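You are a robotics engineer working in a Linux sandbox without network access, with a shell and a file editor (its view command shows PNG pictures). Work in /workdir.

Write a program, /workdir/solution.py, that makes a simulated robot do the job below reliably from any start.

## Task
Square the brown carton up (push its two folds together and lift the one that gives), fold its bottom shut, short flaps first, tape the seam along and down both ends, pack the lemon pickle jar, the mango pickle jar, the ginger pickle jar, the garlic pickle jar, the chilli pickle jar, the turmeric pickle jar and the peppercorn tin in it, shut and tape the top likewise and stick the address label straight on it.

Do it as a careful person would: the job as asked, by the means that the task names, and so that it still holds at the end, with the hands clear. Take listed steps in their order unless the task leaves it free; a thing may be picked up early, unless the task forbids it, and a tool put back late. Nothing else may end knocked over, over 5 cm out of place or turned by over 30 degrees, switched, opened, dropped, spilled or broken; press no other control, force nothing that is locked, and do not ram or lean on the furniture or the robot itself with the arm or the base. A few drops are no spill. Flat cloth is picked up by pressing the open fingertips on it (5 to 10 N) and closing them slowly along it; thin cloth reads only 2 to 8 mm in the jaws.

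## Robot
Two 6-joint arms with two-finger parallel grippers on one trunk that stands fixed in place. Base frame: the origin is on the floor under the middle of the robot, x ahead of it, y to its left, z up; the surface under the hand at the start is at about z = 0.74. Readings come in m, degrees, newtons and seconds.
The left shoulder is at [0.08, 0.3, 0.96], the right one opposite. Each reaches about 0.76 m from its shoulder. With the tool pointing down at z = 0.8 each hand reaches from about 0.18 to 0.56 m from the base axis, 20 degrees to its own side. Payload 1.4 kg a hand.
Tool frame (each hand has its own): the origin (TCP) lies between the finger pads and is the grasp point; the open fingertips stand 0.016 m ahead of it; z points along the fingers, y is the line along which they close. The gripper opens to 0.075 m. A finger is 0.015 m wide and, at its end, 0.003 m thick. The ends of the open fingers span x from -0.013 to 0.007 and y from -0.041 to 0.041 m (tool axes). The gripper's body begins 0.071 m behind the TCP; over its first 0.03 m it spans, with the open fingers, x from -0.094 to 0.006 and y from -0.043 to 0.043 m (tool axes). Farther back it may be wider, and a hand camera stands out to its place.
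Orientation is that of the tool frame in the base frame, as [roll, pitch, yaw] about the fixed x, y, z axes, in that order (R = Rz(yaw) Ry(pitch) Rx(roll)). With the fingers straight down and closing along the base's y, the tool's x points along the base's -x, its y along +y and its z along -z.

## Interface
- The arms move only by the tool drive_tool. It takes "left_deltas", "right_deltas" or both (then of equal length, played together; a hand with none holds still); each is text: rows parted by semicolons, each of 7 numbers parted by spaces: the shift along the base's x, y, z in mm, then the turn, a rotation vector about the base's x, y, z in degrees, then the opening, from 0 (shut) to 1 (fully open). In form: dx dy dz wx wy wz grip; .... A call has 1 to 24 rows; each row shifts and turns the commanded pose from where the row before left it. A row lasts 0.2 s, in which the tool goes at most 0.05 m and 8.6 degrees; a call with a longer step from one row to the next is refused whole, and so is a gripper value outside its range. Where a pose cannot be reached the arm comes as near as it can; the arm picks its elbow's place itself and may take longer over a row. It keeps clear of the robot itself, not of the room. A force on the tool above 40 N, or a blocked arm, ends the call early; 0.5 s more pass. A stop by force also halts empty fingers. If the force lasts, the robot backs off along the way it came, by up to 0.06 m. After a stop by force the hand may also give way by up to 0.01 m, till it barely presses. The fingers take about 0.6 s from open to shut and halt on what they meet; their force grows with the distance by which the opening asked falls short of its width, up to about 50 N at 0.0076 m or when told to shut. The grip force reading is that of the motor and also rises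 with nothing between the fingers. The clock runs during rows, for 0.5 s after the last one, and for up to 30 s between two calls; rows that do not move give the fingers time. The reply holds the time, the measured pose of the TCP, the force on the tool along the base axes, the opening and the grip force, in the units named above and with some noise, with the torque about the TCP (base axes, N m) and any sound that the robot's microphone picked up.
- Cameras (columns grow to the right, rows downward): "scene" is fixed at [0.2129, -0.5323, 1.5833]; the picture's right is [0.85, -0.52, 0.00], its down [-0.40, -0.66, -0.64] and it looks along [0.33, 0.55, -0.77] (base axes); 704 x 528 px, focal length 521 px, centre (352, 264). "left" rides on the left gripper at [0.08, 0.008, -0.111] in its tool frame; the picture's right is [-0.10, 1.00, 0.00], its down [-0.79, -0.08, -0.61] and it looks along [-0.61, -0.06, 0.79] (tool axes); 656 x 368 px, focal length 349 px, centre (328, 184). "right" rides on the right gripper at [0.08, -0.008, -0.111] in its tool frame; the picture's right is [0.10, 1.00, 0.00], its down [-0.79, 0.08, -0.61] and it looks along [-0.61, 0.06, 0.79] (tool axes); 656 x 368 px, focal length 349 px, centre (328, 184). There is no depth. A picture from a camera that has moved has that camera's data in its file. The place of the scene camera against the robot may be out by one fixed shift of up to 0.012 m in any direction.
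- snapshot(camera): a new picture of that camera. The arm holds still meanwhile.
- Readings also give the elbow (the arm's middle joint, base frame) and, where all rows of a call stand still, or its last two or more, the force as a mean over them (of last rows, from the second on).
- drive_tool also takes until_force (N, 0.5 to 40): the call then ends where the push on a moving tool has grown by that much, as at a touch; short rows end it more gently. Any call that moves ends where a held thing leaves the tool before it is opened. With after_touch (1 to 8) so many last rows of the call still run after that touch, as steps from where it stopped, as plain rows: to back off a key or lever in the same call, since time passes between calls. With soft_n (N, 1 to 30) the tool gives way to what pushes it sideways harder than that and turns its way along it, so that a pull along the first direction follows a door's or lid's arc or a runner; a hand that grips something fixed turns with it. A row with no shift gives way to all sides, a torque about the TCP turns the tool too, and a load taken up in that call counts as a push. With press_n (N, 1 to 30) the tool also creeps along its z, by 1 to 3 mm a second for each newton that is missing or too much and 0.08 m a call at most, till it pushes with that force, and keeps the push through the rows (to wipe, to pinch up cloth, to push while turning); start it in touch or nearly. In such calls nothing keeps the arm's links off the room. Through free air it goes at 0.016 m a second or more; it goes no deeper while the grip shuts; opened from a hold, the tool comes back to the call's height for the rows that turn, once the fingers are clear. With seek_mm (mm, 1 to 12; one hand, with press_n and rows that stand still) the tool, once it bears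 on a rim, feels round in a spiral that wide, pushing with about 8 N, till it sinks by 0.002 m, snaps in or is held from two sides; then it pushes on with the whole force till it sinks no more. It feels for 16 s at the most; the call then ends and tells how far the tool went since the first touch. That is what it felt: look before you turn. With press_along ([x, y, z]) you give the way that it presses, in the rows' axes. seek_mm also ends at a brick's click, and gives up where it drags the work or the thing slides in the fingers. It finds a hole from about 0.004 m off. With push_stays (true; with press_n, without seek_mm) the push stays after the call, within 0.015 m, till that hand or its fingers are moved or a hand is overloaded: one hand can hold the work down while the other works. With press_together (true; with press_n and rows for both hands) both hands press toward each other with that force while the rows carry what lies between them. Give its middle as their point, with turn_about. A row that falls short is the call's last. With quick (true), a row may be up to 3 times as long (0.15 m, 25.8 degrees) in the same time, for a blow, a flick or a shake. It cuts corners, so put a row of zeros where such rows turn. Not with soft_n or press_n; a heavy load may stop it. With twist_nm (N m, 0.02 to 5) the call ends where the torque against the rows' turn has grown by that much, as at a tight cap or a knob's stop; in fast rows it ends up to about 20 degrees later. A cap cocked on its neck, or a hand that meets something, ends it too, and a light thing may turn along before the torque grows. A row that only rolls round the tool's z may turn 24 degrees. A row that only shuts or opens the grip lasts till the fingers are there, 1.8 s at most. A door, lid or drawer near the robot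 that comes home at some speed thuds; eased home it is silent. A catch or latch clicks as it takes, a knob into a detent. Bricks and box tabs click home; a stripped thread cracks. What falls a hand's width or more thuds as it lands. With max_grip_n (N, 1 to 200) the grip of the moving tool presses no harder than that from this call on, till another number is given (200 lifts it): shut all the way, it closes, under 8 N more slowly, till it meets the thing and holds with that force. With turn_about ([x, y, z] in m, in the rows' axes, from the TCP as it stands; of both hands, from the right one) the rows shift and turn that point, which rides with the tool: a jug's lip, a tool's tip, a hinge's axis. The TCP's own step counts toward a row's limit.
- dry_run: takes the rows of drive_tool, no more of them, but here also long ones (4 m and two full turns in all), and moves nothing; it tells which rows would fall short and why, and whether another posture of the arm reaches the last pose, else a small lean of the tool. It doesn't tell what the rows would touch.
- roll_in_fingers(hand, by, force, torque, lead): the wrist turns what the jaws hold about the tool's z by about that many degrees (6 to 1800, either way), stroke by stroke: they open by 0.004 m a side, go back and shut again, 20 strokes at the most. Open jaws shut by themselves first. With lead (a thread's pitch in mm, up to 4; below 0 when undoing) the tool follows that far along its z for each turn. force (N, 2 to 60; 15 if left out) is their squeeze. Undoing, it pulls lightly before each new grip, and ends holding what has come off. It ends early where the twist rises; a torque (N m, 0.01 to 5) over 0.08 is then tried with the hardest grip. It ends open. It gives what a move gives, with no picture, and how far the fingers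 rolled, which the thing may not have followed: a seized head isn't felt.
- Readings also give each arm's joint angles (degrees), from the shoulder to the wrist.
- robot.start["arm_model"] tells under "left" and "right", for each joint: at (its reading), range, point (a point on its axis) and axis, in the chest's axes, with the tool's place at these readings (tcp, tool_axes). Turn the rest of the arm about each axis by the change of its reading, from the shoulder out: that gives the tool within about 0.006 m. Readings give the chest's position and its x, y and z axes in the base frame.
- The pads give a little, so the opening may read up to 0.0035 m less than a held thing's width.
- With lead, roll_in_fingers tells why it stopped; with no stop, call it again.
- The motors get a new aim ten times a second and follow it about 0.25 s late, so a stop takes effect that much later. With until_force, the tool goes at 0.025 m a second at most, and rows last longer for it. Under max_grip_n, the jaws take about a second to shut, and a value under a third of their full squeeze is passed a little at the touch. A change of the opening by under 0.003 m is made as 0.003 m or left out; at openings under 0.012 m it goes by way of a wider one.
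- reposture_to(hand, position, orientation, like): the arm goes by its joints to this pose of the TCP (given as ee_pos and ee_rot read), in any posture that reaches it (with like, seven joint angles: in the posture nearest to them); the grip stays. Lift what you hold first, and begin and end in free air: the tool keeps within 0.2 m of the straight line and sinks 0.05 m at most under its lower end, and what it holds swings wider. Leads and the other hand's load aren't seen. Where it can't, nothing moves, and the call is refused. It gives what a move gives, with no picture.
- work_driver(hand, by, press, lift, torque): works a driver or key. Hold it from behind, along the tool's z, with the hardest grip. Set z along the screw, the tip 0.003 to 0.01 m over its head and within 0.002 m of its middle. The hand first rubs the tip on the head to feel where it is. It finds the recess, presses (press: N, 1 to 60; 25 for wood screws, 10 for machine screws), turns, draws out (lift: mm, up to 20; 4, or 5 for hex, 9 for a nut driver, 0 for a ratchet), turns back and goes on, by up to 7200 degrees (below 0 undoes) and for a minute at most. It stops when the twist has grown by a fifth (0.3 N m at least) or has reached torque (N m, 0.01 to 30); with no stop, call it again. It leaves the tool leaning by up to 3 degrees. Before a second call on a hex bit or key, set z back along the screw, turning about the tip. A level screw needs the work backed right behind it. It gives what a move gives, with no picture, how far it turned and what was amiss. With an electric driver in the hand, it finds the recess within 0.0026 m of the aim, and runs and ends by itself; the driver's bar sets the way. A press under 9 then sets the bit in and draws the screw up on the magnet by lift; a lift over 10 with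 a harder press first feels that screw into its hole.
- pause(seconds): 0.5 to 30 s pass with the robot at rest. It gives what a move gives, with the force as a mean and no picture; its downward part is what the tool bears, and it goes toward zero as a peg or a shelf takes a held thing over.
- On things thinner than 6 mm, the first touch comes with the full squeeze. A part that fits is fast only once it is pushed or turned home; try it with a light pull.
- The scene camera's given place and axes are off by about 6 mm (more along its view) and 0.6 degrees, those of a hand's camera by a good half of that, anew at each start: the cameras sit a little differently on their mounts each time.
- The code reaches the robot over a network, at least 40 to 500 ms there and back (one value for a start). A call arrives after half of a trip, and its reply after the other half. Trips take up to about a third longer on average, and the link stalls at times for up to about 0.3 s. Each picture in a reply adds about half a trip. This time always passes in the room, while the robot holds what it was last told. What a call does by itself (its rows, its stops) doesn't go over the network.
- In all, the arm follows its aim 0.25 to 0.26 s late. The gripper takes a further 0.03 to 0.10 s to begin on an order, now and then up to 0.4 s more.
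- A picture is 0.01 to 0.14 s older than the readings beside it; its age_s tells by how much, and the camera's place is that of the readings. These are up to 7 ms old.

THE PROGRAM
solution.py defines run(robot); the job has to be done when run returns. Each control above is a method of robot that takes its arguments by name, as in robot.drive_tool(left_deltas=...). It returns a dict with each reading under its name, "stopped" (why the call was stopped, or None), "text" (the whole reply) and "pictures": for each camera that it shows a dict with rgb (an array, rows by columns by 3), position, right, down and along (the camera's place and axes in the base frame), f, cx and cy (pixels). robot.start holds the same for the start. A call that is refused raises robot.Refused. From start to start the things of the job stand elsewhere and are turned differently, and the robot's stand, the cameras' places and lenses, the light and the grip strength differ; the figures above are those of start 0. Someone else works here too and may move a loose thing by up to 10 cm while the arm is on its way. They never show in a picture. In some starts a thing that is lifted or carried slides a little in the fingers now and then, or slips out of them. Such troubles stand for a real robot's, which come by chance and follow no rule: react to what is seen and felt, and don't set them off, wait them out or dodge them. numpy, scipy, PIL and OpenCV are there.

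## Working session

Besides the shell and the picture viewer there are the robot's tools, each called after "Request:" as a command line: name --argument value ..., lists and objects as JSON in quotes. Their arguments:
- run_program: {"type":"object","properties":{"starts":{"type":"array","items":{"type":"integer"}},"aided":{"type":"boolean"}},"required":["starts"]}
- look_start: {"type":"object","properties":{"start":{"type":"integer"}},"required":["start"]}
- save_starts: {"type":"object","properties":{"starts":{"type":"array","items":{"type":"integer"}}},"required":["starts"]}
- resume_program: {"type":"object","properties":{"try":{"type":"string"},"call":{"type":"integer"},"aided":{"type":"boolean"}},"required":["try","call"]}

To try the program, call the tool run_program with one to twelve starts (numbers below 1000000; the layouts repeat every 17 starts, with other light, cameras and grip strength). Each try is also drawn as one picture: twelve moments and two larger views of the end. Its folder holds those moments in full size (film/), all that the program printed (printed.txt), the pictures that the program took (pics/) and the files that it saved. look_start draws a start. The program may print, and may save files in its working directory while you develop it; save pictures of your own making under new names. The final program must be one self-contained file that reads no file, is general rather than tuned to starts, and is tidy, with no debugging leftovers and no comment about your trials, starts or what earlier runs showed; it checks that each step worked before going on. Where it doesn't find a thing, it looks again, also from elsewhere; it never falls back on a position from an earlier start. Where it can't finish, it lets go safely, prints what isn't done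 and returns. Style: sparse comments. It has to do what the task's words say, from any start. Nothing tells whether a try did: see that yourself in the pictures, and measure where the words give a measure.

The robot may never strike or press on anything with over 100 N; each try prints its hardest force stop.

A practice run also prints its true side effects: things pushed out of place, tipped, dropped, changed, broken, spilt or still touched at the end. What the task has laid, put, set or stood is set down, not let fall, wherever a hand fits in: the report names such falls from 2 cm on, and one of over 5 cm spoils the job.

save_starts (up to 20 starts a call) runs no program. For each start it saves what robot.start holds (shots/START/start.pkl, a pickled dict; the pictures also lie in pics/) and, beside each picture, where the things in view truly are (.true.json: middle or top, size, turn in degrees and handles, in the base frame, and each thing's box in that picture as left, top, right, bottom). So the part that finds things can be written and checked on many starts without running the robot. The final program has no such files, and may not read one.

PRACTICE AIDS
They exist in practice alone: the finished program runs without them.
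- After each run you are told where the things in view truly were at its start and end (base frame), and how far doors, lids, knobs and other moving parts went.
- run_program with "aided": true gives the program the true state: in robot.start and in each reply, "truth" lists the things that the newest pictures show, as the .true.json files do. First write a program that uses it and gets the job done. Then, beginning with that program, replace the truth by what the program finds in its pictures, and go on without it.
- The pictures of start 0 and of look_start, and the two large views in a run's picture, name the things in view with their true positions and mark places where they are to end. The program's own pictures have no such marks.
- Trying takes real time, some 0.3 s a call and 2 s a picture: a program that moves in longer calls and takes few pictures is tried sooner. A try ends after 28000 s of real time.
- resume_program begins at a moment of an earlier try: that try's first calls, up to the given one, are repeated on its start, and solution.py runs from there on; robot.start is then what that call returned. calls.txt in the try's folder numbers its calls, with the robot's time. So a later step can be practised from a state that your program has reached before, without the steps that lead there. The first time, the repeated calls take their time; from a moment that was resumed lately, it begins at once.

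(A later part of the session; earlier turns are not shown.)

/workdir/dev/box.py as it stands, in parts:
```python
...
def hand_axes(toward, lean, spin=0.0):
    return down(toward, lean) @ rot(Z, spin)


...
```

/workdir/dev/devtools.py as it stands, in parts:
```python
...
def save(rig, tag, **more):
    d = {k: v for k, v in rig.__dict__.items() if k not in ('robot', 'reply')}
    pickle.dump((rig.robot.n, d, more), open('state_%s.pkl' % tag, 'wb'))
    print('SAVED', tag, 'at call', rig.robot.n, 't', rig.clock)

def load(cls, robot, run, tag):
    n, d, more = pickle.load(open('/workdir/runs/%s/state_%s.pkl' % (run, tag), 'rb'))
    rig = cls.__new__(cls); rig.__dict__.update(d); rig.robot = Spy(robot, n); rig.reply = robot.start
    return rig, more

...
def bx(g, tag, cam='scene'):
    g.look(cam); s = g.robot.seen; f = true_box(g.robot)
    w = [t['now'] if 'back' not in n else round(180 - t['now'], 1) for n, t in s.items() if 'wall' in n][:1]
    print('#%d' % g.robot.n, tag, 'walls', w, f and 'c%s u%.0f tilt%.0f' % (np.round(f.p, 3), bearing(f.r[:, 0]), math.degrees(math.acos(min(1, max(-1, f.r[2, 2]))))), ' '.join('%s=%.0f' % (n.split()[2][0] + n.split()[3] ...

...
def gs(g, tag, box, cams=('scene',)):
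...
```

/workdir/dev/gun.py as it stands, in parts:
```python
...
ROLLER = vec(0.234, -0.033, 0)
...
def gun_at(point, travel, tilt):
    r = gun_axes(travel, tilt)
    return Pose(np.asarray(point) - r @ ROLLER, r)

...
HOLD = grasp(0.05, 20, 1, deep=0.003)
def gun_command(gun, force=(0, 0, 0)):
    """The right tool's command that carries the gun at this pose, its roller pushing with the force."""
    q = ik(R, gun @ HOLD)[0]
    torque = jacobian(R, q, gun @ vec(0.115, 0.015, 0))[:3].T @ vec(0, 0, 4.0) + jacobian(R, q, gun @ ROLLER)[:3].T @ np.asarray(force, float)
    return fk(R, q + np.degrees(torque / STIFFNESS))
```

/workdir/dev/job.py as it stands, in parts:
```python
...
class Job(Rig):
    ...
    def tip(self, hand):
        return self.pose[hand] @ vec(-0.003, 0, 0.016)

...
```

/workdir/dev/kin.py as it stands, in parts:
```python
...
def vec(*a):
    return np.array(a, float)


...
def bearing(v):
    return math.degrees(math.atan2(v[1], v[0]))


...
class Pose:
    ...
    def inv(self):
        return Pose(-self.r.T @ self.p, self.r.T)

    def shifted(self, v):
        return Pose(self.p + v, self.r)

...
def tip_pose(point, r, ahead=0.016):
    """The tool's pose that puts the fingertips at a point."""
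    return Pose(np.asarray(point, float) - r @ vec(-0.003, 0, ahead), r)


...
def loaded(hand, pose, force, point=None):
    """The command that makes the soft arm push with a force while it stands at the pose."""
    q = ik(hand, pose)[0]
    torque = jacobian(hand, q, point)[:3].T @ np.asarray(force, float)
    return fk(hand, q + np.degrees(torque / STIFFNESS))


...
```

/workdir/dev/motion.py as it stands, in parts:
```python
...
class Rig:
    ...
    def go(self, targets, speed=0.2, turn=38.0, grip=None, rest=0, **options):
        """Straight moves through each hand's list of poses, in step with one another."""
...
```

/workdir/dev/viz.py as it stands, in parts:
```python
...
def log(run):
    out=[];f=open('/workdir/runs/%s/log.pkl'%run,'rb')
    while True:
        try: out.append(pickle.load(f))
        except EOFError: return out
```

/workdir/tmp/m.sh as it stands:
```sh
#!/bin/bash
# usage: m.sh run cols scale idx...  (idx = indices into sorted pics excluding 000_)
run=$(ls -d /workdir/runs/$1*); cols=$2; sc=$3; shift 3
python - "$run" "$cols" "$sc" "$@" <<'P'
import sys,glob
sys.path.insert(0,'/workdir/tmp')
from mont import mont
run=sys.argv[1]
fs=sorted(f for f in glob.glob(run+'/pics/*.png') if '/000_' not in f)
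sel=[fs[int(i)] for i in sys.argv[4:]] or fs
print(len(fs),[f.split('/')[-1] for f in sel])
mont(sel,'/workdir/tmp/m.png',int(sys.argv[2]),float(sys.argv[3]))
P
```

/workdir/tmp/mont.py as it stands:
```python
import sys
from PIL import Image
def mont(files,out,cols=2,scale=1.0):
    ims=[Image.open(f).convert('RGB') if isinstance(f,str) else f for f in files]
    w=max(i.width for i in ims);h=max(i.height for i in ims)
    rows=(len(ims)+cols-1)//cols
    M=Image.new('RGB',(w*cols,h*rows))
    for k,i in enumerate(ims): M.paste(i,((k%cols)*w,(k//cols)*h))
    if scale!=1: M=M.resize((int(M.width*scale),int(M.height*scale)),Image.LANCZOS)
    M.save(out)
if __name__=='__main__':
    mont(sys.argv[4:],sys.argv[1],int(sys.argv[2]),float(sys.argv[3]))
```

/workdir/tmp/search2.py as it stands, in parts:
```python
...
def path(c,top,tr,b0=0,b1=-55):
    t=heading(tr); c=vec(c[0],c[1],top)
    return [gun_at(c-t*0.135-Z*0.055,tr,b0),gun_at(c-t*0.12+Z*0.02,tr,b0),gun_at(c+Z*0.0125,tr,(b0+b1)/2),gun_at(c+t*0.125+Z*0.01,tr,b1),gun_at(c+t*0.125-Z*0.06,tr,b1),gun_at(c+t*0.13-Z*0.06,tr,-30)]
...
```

Request:
resume_program --try "043_start6" --call 211 --aided true

```text
start 6: the program ran to its end; ended at 328 s after 20 calls; force stops 0; side effects: pc mango on the floor; pc carton front bottom is still touched; pc gun is still touched; pc mango was dropped, not set down; picture: runs/044_start6/film.png
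truly, at the start (base frame, m): brown carton middle [0.435, 0.03, 0.742], turned -90.0 degrees; lemon pickle jar middle [0.26, 0.24, 0.775], turned -124.0 degrees; brown carton inside top [0.393, 0.03, 0.823], turned -90.0 degrees; mango pickle jar middle [0.376, 0.186, 0.775], turned -51.0 degrees; ginger pickle jar middle [0.609, 0.344, 0.775], turned -44.0 degrees; garlic pickle jar middle [0.402, 0.403, 0.775], turned 85.0 degrees; chilli pickle jar middle [0.565, 0.22, 0.775], turned 149.0 degrees; turmeric pickle jar middle [0.604, 0.131, 0.775], turned -24.0 degrees; peppercorn tin middle [0.643, 0.263, 0.766], turned 78.0 degrees; address label middle [0.65, -0.31, 0.815], turned -90.0 degrees; brown carton back bottom flap middle [0.346, -0.13, 0.751], turned to 0.0 degrees (shut 90.0, open 0.0); brown carton front bottom flap middle [0.346, 0.03, 0.742], turned to 0.0 degrees (shut 90.0, open 0.0); brown carton left bottom flap middle [0.35, 0.06, 0.748], turned to 0.0 degrees (shut 90.0, open 0.0); brown carton right bottom flap middle [0.35, -0.16, 0.745], turned to -0.0 degrees (shut 90.0, open 0.0); brown carton back wall middle [0.435, -0.13, 0.751], turned to 178.0 degrees (shut 90.0, open 0.0); brown carton left wall middle [0.435, 0.06, 0.748], turned to 2.0 degrees (shut 90.0, open 0.0)
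truly, at the end (base frame, m): brown carton middle [0.397, -0.095, 0.869], turned -53.0 degrees; lemon pickle jar middle [0.26, 0.24, 0.775], turned -124.0 degrees; brown carton inside top [0.463, -0.046, 0.911], turned -53.0 degrees; mango pickle jar middle [0.23, 0.473, 0.025], turned -90.0 degrees; ginger pickle jar middle [0.609, 0.344, 0.775], turned -44.0 degrees; garlic pickle jar middle [0.402, 0.403, 0.775], turned 85.0 degrees; chilli pickle jar middle [0.565, 0.22, 0.775], turned 149.0 degrees; address label middle [0.65, -0.31, 0.815], turned -90.0 degrees; brown carton left bottom flap middle [0.419, 0.012, 0.906], turned to 99.5 degrees (shut 90.0, open 0.0); red tape gun middle [0.494, -0.076, 1.072], turned -70.0 degrees; brown carton left wall middle [0.395, 0.044, 0.869], turned to 90.0 degrees (shut 90.0, open 0.0); brown carton front bottom flap middle [0.43, -0.07, 0.916], turned to 90.9 degrees (shut 90.0, open 0.0); brown carton back bottom flap middle [0.495, -0.02, 0.916], turned to 90.9 degrees (shut 90.0, open 0.0); brown carton back wall middle [0.528, 0.004, 0.869], turned to 90.0 degrees (shut 90.0, open 0.0); brown carton right bottom flap middle [0.506, -0.103, 0.906], turned to 99.8 degrees (shut 90.0, open 0.0); brown carton front top flap middle [0.396, -0.096, 0.78], turned to -2.1 degrees (shut 90.0, open 0.0)
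truly, parts that move: brown carton back bottom flap turns from 90 (shut) to 0 (open) degrees: 0 at the start, 0 to 90.9 on the way, 90.9 at the end; brown carton front bottom flap turns from 90 (shut) to 0 (open) degrees: 0 at the start, 0 to 90.9 on the way, 90.9 at the end; brown carton left bottom flap turns from 90 (shut) to 0 (open) degrees: 0 at the start, 0 to 99.5 on the way, 99.5 at the end; brown carton right bottom flap turns from 90 (shut) to 0 (open) degrees: -0 at the start, -0 to 99.8 on the way, 99.8 at the end; brown carton back wall turns from 90 (shut) to 0 (open) degrees: 178 at the start, 90 to 178 on the way, 90 at the end; brown carton left wall turns from 90 (shut) to 0 (open) degrees: 2 at the start, 2 to 90 on the way, 90 at the end; brown carton right wall turns from 90 (shut) to 0 (open) degrees: 90 at the start, 90 to 90 on the way, 90 at the end; brown carton front top flap turns from 90 (shut) to 0 (open) degrees: -2.3 at the start, -2.3 to -2.1 on the way, -2.1 at the end
#212 touch4 roller [-0.136 -0.002 -0.047] beta 4 roll 1 yaw -0 F [-8. -5. -3.] [-0.     0.001 -0.048] bb=88 fb=91 ft=-2 
#214 touch6 roller [-0.135 -0.002 -0.046] beta 4 roll 1 yaw -0 F [-9. -3. -3.] [-0.     0.001 -0.048] bb=88 fb=91 ft=-2 
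  [215 drive_tool]  {'heard': 'rip'}
#216 wall roller [-0.134 -0.007 -0.016] beta 4 roll 0 yaw -1 F [-4.  1. -8.] [-0.     0.001 -0.048] bb=88 fb=91 ft=-2 
  [217 drive_tool]  {'heard': 'rip'}
#219 edge roller [-0.109 -0.001  0.016] beta 8 roll 1 yaw -2 F [ 0.  0. -6.] [ 0.     0.001 -0.048] bb=89 fb=91 ft=-2 
#222 above roller [-0.131 -0.003  0.04 ] beta 1 roll 0 yaw -0 F [-1. -1. -6.] [ 0.    -0.    -0.048] bb=88 fb=91 
#225 over roller [-0.071  0.007  0.026] beta -1 roll 3 yaw -2 F [-1. -3. -3.] [ 0.001 -0.    -0.048] bb=88 fb=91 
  [226 drive_tool]  {'heard': 'snap, rip'}
#228 top roller [-0.04  -0.009  0.017] beta -4 roll -1 yaw -4 F [-3. -4.  5.] [-0.     0.    -0.048] bb=91 fb=91 
  [229 drive_tool]  {'heard': 'rip'}
#231 top roller [-0.005 -0.012  0.019] beta -5 roll -1 yaw -3 F [-2. -5.  5.] [-0.     0.001 -0.048] bb=91 fb=91 ft=-2 
SAVED top at call 231 t 327.5
```

```bash
cd /workdir; tmp/m.sh 044 2 0.85 4 5 6 7 10 11
```

```text
13 ['275_scene.png', '277_left.png', '278_scene.png', '280_left.png', '284_scene.png', '286_left.png']
```

View /workdir/tmp/m.png

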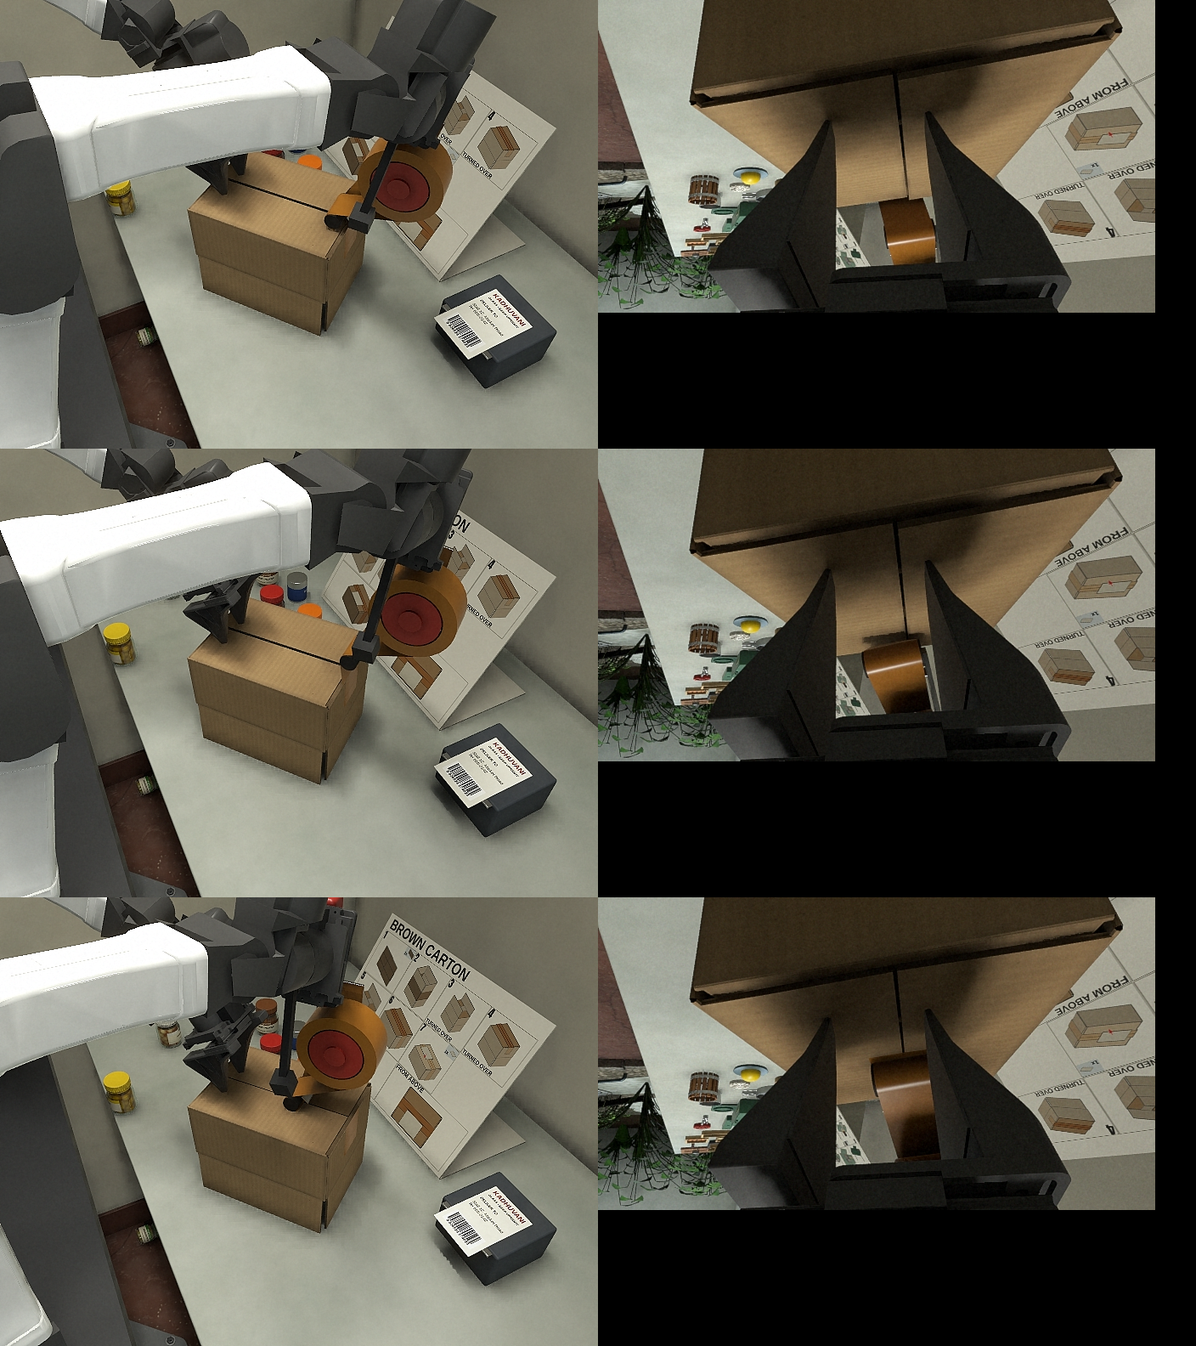

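```bash
cd /workdir; python - <<'E'
import sys,glob; sys.path.insert(0,'/workdir/dev')
from viz import *
fs=sorted(glob.glob('runs/044_start6/pics/*scene.png'))
print([f[-13:] for f in fs])
fs=fs[-5:]
im=Image.new('RGB',(3*480,2*480))
for i,f in enumerate(fs):
    a=np.array(Image.open(f).convert('RGB').crop((310,190,470,350)).resize((480,480),Image.LANCZOS)); a=(255*np.clip(a/200.,0,1)**0.8).astype(np.uint8)
    im.paste(Image.fromarray(a),(480*(i%3),480*(i//3)))
im.save('tmp/a.png')
for n,name,a,r in log('044_start6'):
    if n in (226,): print(r['text'][:900])
E
```

```text
['267_scene.png', '270_scene.png', '272_scene.png', '275_scene.png', '278_scene.png', '281_scene.png', '284_scene.png', '287_scene.png']
clock: 324.9
left_ee_pos: [0.4002, 0.0194, 0.9311]
left_ee_rot: [-179.5, 30.3, 127.7]
left_wrist_force: [-1.8, 0.8, 17.5]
left_moment: [-0.18, 0.22, -0.04]
left_width: 0.0446
left_gripper_force: 0.0
left_joint angles: [37.8, 20.5, 0.0, 93.7, 36.4, 82.2, -12.6]
left_elbow: [0.149, 0.2311, 1.207]
right_ee_pos: [0.5071, -0.0856, 1.1202]
right_ee_rot: [-167.5, 70.1, -127.4]
right_wrist_force: [4.4, 0.1, 4.9]
right_moment: [0.14, 0.24, 0.11]
right_width: 0.0217
right_gripper_force: 58.1
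right_joint angles: [20.8, 3.7, 0.0, 95.6, 11.0, 72.5, -10.8]
right_elbow: [0.0949, -0.287, 1.223]
right joints allow a turn about the tool's z of: [130.0, -100.0]
chest position: [-0.0002, -0.0, 0.96]
chest axes: [[1.0, 0.0, 0.0003], [0.0, 1.0, 0.0], [-0.0003, 0.0, 1.0]]
heard: snap, rip
stops so far: 1
```

View /workdir/tmp/a.png

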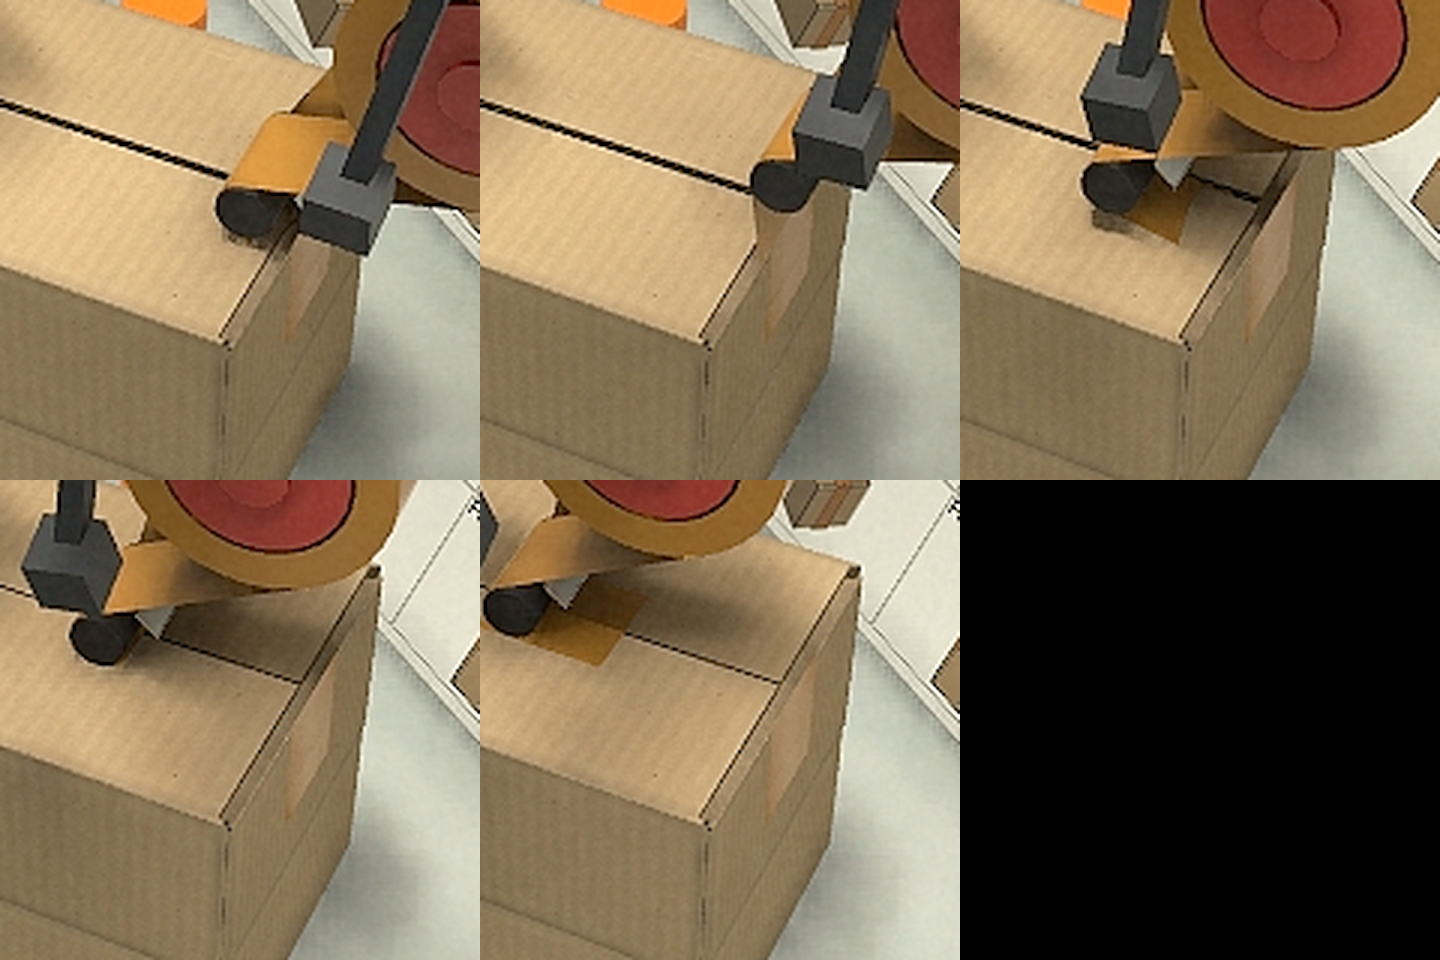

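```bash
cd /workdir; cat > solution.py <<'E'
import sys; sys.path.insert(0,'/workdir/dev')
from job import *
from devtools import *
def run(robot):
    g,m=load(Job,robot,'043_start6','off'); box=m['box']; seam=bearing(box.r[:,0])
    bias=vec(0,-0.005,0)
    def roller(): return box.inv()@(g.pose[R]@HOLD.inv()@ROLLER)
    def at(x,z,beta,F=(0,0,0),speed=0.05,tag='',cams=(),rest=0):
        g.go({R:gun_command(gun_at(box@(vec(x,0,z)+bias),seam,beta),box.r@vec(*F))},speed=speed,turn=25,rest=rest)
        bias[1]-=0.6*roller()[1]
        gs(g,tag,box,cams); return roller()
    at(-0.136,-0.04,3,(5,0,0),tag='touch')
    at(-0.136,-0.012,3,(5,0,1),tag='wall')
    z=-0.012
    for k in range(10):
        z+=0.005; p=at(-0.136,z,3,(4,0,1),tag='climb')
        if p[0]>-0.127: break
    p=at(-0.125,0.016,0,(0,0,-5),tag='press',cams=('scene',))
    at(-0.09,0.017,-5,(0,0,-5),tag='top')
    at(-0.05,0.017,-10,(0,0,-5),tag='top',cams=('scene',))
    save(g,'top',box=box)
    side=tip_pose(box@vec(0.03,-0.058,0.004),hand_axes(seam+148,55,0))
    g.go({L:g.pose[L].shifted(0.03*Z)},speed=0.15); bx(g,'released')
    g.go({L:side.shifted(0.025*Z)},grip={L:0}); g.go({L:loaded(L,side,-15*Z)},speed=0.08); bx(g,'side'); print(box.inv()@g.tip(L))
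    at(-0.01,0.017,-25,(0,0,-5),tag='top')
    at(0.03,0.017,-40,(0,0,-5),tag='top',cams=('scene',))
    at(0.07,0.017,-55,(0,0,-5),tag='top',cams=('scene',L))
    save(g,'end',box=box,bias=bias)
E
```

```text
(no output)
```

Request:
resume_program --try "043_start6" --call 211 --aided true

```text
start 6: the program ran to its end; ended at 340 s after 24 calls; force stops 0; side effects: pc mango on the floor; pc carton back bottom is still touched; pc gun is still touched; pc mango was dropped, not set down; picture: runs/045_start6/film.png
truly, at the start (base frame, m): brown carton middle [0.435, 0.03, 0.742], turned -90.0 degrees; lemon pickle jar middle [0.26, 0.24, 0.775], turned -124.0 degrees; brown carton inside top [0.393, 0.03, 0.823], turned -90.0 degrees; mango pickle jar middle [0.376, 0.186, 0.775], turned -51.0 degrees; ginger pickle jar middle [0.609, 0.344, 0.775], turned -44.0 degrees; garlic pickle jar middle [0.402, 0.403, 0.775], turned 85.0 degrees; chilli pickle jar middle [0.565, 0.22, 0.775], turned 149.0 degrees; turmeric pickle jar middle [0.604, 0.131, 0.775], turned -24.0 degrees; peppercorn tin middle [0.643, 0.263, 0.766], turned 78.0 degrees; address label middle [0.65, -0.31, 0.815], turned -90.0 degrees; brown carton back bottom flap middle [0.346, -0.13, 0.751], turned to 0.0 degrees (shut 90.0, open 0.0); brown carton front bottom flap middle [0.346, 0.03, 0.742], turned to 0.0 degrees (shut 90.0, open 0.0); brown carton left bottom flap middle [0.35, 0.06, 0.748], turned to 0.0 degrees (shut 90.0, open 0.0); brown carton right bottom flap middle [0.35, -0.16, 0.745], turned to -0.0 degrees (shut 90.0, open 0.0); brown carton back wall middle [0.435, -0.13, 0.751], turned to 178.0 degrees (shut 90.0, open 0.0); brown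 carton left wall middle [0.435, 0.06, 0.748], turned to 2.0 degrees (shut 90.0, open 0.0)
truly, at the end (base frame, m): brown carton middle [0.396, -0.096, 0.869], turned -53.0 degrees; lemon pickle jar middle [0.26, 0.24, 0.775], turned -124.0 degrees; brown carton inside top [0.461, -0.047, 0.911], turned -53.0 degrees; mango pickle jar middle [0.23, 0.473, 0.025], turned -90.0 degrees; ginger pickle jar middle [0.609, 0.344, 0.775], turned -44.0 degrees; garlic pickle jar middle [0.402, 0.403, 0.775], turned 85.0 degrees; chilli pickle jar middle [0.565, 0.22, 0.775], turned 149.0 degrees; turmeric pickle jar middle [0.604, 0.131, 0.775], turned -24.0 degrees; peppercorn tin middle [0.643, 0.263, 0.766], turned 78.0 degrees; address label middle [0.65, -0.31, 0.815], turned -90.0 degrees; brown carton back bottom flap middle [0.494, -0.021, 0.916], turned to 90.9 degrees (shut 90.0, open 0.0); red tape gun middle [0.374, 0.061, 1.052], turned -56.0 degrees; brown carton back wall middle [0.526, 0.003, 0.869], turned to 90.0 degrees (shut 90.0, open 0.0); brown carton left bottom flap middle [0.418, 0.011, 0.906], turned to 99.5 degrees (shut 90.0, open 0.0); brown carton front bottom flap middle [0.428, -0.071, 0.917], turned to 90.8 degrees (shut 90.0, open 0.0); brown carton right bottom flap middle [0.504, -0.104, 0.906], turned to 99.8 degrees (shut 90.0, open 0.0)
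truly, parts that move: brown carton back bottom flap turns from 90 (shut) to 0 (open) degrees: 0 at the start, 0 to 90.9 on the way, 90.9 at the end; brown carton front bottom flap turns from 90 (shut) to 0 (open) degrees: 0 at the start, 0 to 90.9 on the way, 90.8 at the end; brown carton left bottom flap turns from 90 (shut) to 0 (open) degrees: 0 at the start, 0 to 99.5 on the way, 99.5 at the end; brown carton right bottom flap turns from 90 (shut) to 0 (open) degrees: -0 at the start, -0 to 99.9 on the way, 99.8 at the end; brown carton back wall turns from 90 (shut) to 0 (open) degrees: 178 at the start, 90 to 178 on the way, 90 at the end; brown carton left wall turns from 90 (shut) to 0 (open) degrees: 2 at the start, 2 to 90 on the way, 90 at the end; brown carton right wall turns from 90 (shut) to 0 (open) degrees: 90 at the start, 90 to 90 on the way, 90 at the end; brown carton front top flap turns from 90 (shut) to 0 (open) degrees: -2.2 at the start, -2.9 to -2.1 on the way, -2.7 at the end
#212 touch roller [-0.135 -0.005 -0.046] beta 3 roll 0 yaw -0 F [-7. -0. -3.] [-0.     0.001 -0.048] bb=88 fb=91 ft=-2 
  [213 drive_tool]  {'heard': 'rip'}
#213 wall roller [-0.135 -0.005 -0.019] beta 3 roll -0 yaw -0 F [-5.  0. -7.] [-0.     0.001 -0.048] bb=88 fb=91 ft=-2 
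  [214 drive_tool]  {'heard': 'rip'}
#214 climb roller [-0.136 -0.004 -0.014] beta 3 roll -0 yaw -0 F [-3.  2. -8.] [-0.     0.001 -0.048] bb=88 fb=91 ft=-2 
#215 climb roller [-0.136 -0.002 -0.01 ] beta 3 roll -0 yaw -0 F [-4. -2. -6.] [-0.     0.001 -0.048] bb=88 fb=91 ft=-2 
#216 climb roller [-0.136 -0.001 -0.006] beta 3 roll -0 yaw -0 F [-4. -1. -7.] [-0.     0.001 -0.048] bb=88 fb=91 ft=-2 
#217 climb roller [-0.136 -0.001 -0.001] beta 3 roll -0 yaw -0 F [-3. -1. -7.] [-0.     0.001 -0.048] bb=88 fb=91 ft=-2 
#218 climb roller [-0.128 -0.001  0.012] beta 4 roll -1 yaw -0 F [-4. -1. -4.] [-0.     0.001 -0.048] bb=89 fb=91 ft=-2 
#219 climb roller [-0.092  0.011  0.015] beta 9 roll 1 yaw -3 F [ 0. -1. -7.] [-0.     0.001 -0.048] bb=89 fb=91 ft=-2 
#221 press roller [-0.094  0.011  0.01 ] beta 6 roll 2 yaw -2 F [-3. -2.  7.] [ 0.     0.001 -0.048] bb=89 fb=91 ft=-2 
  [222 drive_tool]  {'heard': 'rip'}
#222 top roller [-0.082 -0.005  0.016] beta -3 roll 1 yaw -0 F [-1. -1.  4.] [ 0.    -0.    -0.048] bb=91 fb=91 ft=-3 
  [223 drive_tool]  {'heard': 'rip'}
#224 top roller [-0.052 -0.011  0.02 ] beta -10 roll -1 yaw 0 F [-2. -4.  5.] [ 0.    -0.001 -0.048] bb=91 fb=91 
SAVED top at call 224 t 323.6
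#226 released walls [90.0] c[ 0.463 -0.045  0.869] u127 tilt180 bb=91 fb=91 lb=100 rb=100 
#229 side walls [90.0] c[ 0.462 -0.045  0.869] u127 tilt180 bb=91 fb=91 lb=100 rb=100 
[ 0.0223 -0.0668  0.0043]
  [230 drive_tool]  {'heard': 'rip, rip'}
#230 top roller [-0.014 -0.006  0.026] beta -25 roll -2 yaw 1 F [-1. -1.  1.] [-0.     0.    -0.048] bb=91 fb=91 
  [231 drive_tool]  {'heard': 'rip'}
#232 top roller [0.025 0.005 0.028] beta -40 roll -1 yaw 1 F [-2.  1.  3.] [ 0.     0.001 -0.048] bb=91 fb=91 
  [233 drive_tool]  {'heard': 'rip'}
#235 top roller [0.055 0.01  0.028] beta -57 roll 0 yaw 1 F [-6.  5.  2.] [ 0.     0.002 -0.048] bb=91 fb=91 
SAVED end at call 235 t 339.2
```

```bash
cd /workdir; tmp/m.sh 045 2 1 1 -3 -2 -1
```

```text
8 ['278_scene.png', '289_scene.png', '291_scene.png', '292_left.png']
```

View /workdir/tmp/m.png

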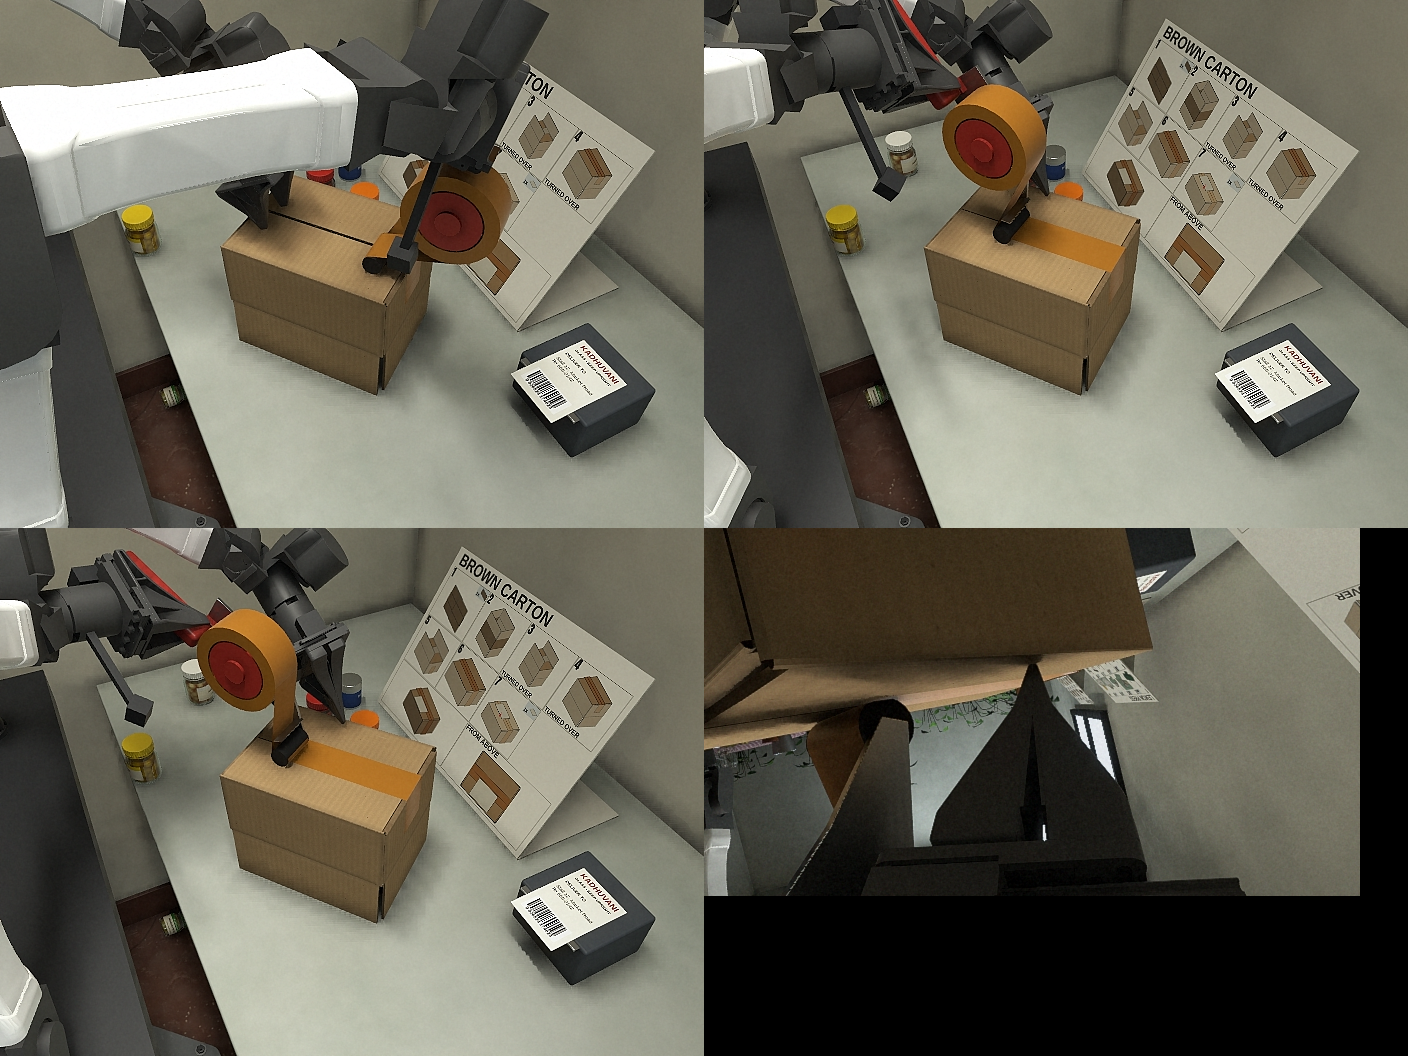

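```bash
cd /workdir; ls; wc -l dev/*.py; cat dev/kin.py
```

```text
dev
pics
runs
shots
solution.py
start0
tmp
   31 dev/box.py
  107 dev/devtools.py
   33 dev/gun.py
   52 dev/job.py
  211 dev/kin.py
    7 dev/layouts.py
  141 dev/motion.py
  113 dev/plan.py
   49 dev/shape.py
   25 dev/viz.py
  769 total
import math
import numpy as np
import cv2
from scipy.spatial.transform import Rotation, Slerp
from scipy.optimize import least_squares

L, R = 'left', 'right'
SIDE = {L: 1.0, R: -1.0}
X, Y, Z = np.eye(3)
TABLE = 0.74


def vec(*a):
    return np.array(a, float)


def unit(v):
    v = np.asarray(v, float)
    return v / np.linalg.norm(v)


def rot(axis, deg):
    return Rotation.from_rotvec(unit(axis) * math.radians(deg)).as_matrix()


def rexp(v):
    return Rotation.from_rotvec(v).as_matrix()


def rlog(m):
    return Rotation.from_matrix(m).as_rotvec()


def angle_between(a, b):
    return math.degrees(np.linalg.norm(rlog(a @ b.T)))


def wrap(deg, period=360.0):
    return (deg + period / 2) % period - period / 2


def heading(deg):
    return vec(math.cos(math.radians(deg)), math.sin(math.radians(deg)), 0)


def bearing(v):
    return math.degrees(math.atan2(v[1], v[0]))


def tool_axes(z, x):
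    """Tool orientation with the fingers along z and the camera side toward x."""
    z = unit(z)
    x = unit(np.asarray(x, float) - z * np.dot(x, z))
    return np.column_stack([x, np.cross(z, x), z])


def down(yaw=0.0, lean=0.0):
    """Fingers down, the hand's back toward `yaw`, the fingertips leaning `lean` degrees that way."""
    return rot(Z, yaw) @ rot(Y, -lean) @ tool_axes(-Z, -X)


class Pose:
    def __init__(self, p=(0, 0, 0), r=None):
        self.p = np.array(p, float)
        self.r = np.eye(3) if r is None else np.array(r, float)

    def __matmul__(self, o):
        if isinstance(o, Pose):
            return Pose(self.p + self.r @ o.p, self.r @ o.r)
        return np.asarray(o, float) @ self.r.T + self.p

    def inv(self):
        return Pose(-self.r.T @ self.p, self.r.T)

    def shifted(self, v):
        return Pose(self.p + v, self.r)

    def turned(self, m, about=None):
        c = self.p if about is None else np.asarray(about, float)
        return Pose(c + m @ (self.p - c), m @ self.r)

    def toward(self, o, t):
        return Pose(self.p + t * (o.p - self.p), rexp(t * rlog(o.r @ self.r.T)) @ self.r)

    def __repr__(self):
        return 'Pose(%s, z%s x%s)' % (np.round(self.p, 4), np.round(self.r[:, 2], 3), np.round(self.r[:, 0], 3))


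# Joints: base yaw (to the left), shoulder, elbow, wrist pitch, wrist yaw (to the left), roll.
UPPER, FORE, FORE_TILT, WRIST = 0.264, math.hypot(0.245, 0.06), math.degrees(math.atan2(0.06, 0.245)), 0.074
WRIST_TO_TCP = vec(0.044, 0, 0.1663)
Q_LOW = vec(-148, -88, 2, -88, -88, -118)
Q_HIGH = vec(148, 118, 175, 88, 88, 118)


def joints_from_reading(hand, a):
    s = -SIDE[hand]
    return vec(s * a[0], a[1], a[3], a[4], -s * (a[5] - 90), s * a[6])


def reading_from_joints(hand, q):
    s = -SIDE[hand]
    return [s * q[0], q[1], 0.0, q[2], q[3], 90 - s * q[4], s * q[5]]


def _turn(i, deg):
    c, s = math.cos(math.radians(deg)), math.sin(math.radians(deg))
    if i == 0:
        return np.array([[1, 0, 0], [0, c, -s], [0, s, c]])
    if i == 1:
        return np.array([[c, 0, s], [0, 1, 0], [-s, 0, c]])
    return np.array([[c, -s, 0], [s, c, 0], [0, 0, 1]])


def chain(hand, q):
    """The tool's pose, and a point on and the direction of each joint's axis."""
    base = vec(0.06, 0.3 * SIDE[hand], 0.96)
    r1 = _turn(2, q[0])
    shoulder = base + 0.02 * r1[:, 0]
    r2 = r1 @ _turn(1, q[1])
    elbow = shoulder + UPPER * r2[:, 2]
    r3 = r2 @ _turn(1, q[2] - 90)
    pitch = elbow + r3 @ vec(0.245, 0, 0.06)
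    r4 = r3 @ _turn(1, q[3])
    wrist = pitch + WRIST * r4[:, 0]
    r5 = r4 @ _turn(2, q[4])
    r6 = r5 @ _turn(0, q[5]) @ np.array([[0, 0, 1], [0, 1, 0], [-1, 0, 0]])
    points = np.array([base, shoulder, elbow, pitch, wrist, wrist])
    axes = np.array([Z, r1[:, 1], r1[:, 1], r1[:, 1], r4[:, 2], r5[:, 0]])
    return Pose(wrist + r6 @ WRIST_TO_TCP, r6), points, axes


def fk(hand, q):
    return chain(hand, q)[0]


def ik(hand, pose):
    """Joint angles for a pose and the margin to the nearest joint limit in degrees (negative: out of reach)."""
    w = pose.p - pose.r @ WRIST_TO_TCP - vec(0.06, 0.3 * SIDE[hand], 0.96)
    q1 = bearing(w)
    m = _turn(2, -q1) @ pose.r
    zx, zy, zz = m[:, 2]
    q5 = math.degrees(math.asin(max(-1.0, min(1.0, zy))))
    dip = math.degrees(math.atan2(-zz, zx))
    a = math.hypot(w[0], w[1]) - 0.02 - WRIST * math.cos(math.radians(dip))
    b = w[2] + WRIST * math.sin(math.radians(dip))
    d = math.hypot(a, b)
    c = (d * d - UPPER ** 2 - FORE ** 2) / (2 * UPPER * FORE)
    bend = math.acos(max(-1.0, min(1.0, c)))
    q2 = math.degrees(math.atan2(a, b) - math.atan2(FORE * math.sin(bend), UPPER + FORE * math.cos(bend)))
    q3 = math.degrees(bend) + FORE_TILT
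    q4 = wrap(dip + 90 - q2 - q3)
    rest = (_turn(1, dip) @ _turn(2, q5)).T @ m
    q6 = math.degrees(math.atan2(rest[2, 1], rest[1, 1]))
    q = vec(q1, q2, q3, q4, q5, q6)
    margin = min((q - Q_LOW).min(), (Q_HIGH - q).min(), (UPPER + FORE - 0.004 - d) * 500)
    return q, margin


def jacobian(hand, q, point=None):
    pose, points, axes = chain(hand, q)
    p = pose.p if point is None else point
    return np.vstack([np.cross(axes, p - points).T, axes.T])


def tip_pose(point, r, ahead=0.016):
    """The tool's pose that puts the fingertips at a point."""
    return Pose(np.asarray(point, float) - r @ vec(-0.003, 0, ahead), r)


STIFFNESS = vec(80, 80, 80, 20, 10, 10)


def loaded(hand, pose, force, point=None):
    """The command that makes the soft arm push with a force while it stands at the pose."""
    q = ik(hand, pose)[0]
    torque = jacobian(hand, q, point)[:3].T @ np.asarray(force, float)
    return fk(hand, q + np.degrees(torque / STIFFNESS))


def camera_mount(hand):
    s = SIDE[hand]
    axes = np.column_stack([(-0.097 * s, 0.995, 0), (-0.788, -0.077 * s, -0.611), (-0.608, -0.06 * s, 0.792)])
    return Pose((0.0803, 0.008 * s, -0.110), Rotation.from_matrix(axes).as_matrix())


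def viewing(hand, eye, target, below):
    """The tool's pose that puts its camera at `eye`, looking at `target`, the picture's down toward `below`."""
    along = unit(np.asarray(target, float) - eye)
    d = unit(np.asarray(below, float) - along * np.dot(below, along))
    return Pose(eye, np.column_stack([np.cross(d, along), d, along])) @ camera_mount(hand).inv()


def palm(hand, yaw, roll, dip=25.0, ahead=15.0):
    """Fingers pointing inward at an end wall of a box that faces `yaw`, rolled about the box's long axis."""
    s = SIDE[hand]
    z = rot(Z, s * ahead) @ vec(0, -s * math.cos(math.radians(dip)), -math.sin(math.radians(dip)))
    return rot(Z, yaw) @ rot(z, -s * roll) @ tool_axes(z, np.cross(z, Y) * -np.sign(np.cross(z, Y)[0]))


def eased(hand, pose, margin=8.0, about=(-0.003, 0, 0.016)):
    """The pose, turned about a point of the tool as little as keeps the joints off their limits."""
    if ik(hand, pose)[1] >= margin:
        return pose
    pivot = pose @ vec(*about)

    def misfit(v):
        q, least = ik(hand, pose.turned(rexp(v), pivot))
        return np.r_[np.degrees(v), 8 * np.maximum(margin - np.r_[q - Q_LOW, Q_HIGH - q, least], 0)]

    return pose.turned(rexp(least_squares(misfit, np.zeros(3), diff_step=None, x_scale=0.1, max_nfev=40).x), pivot)
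```

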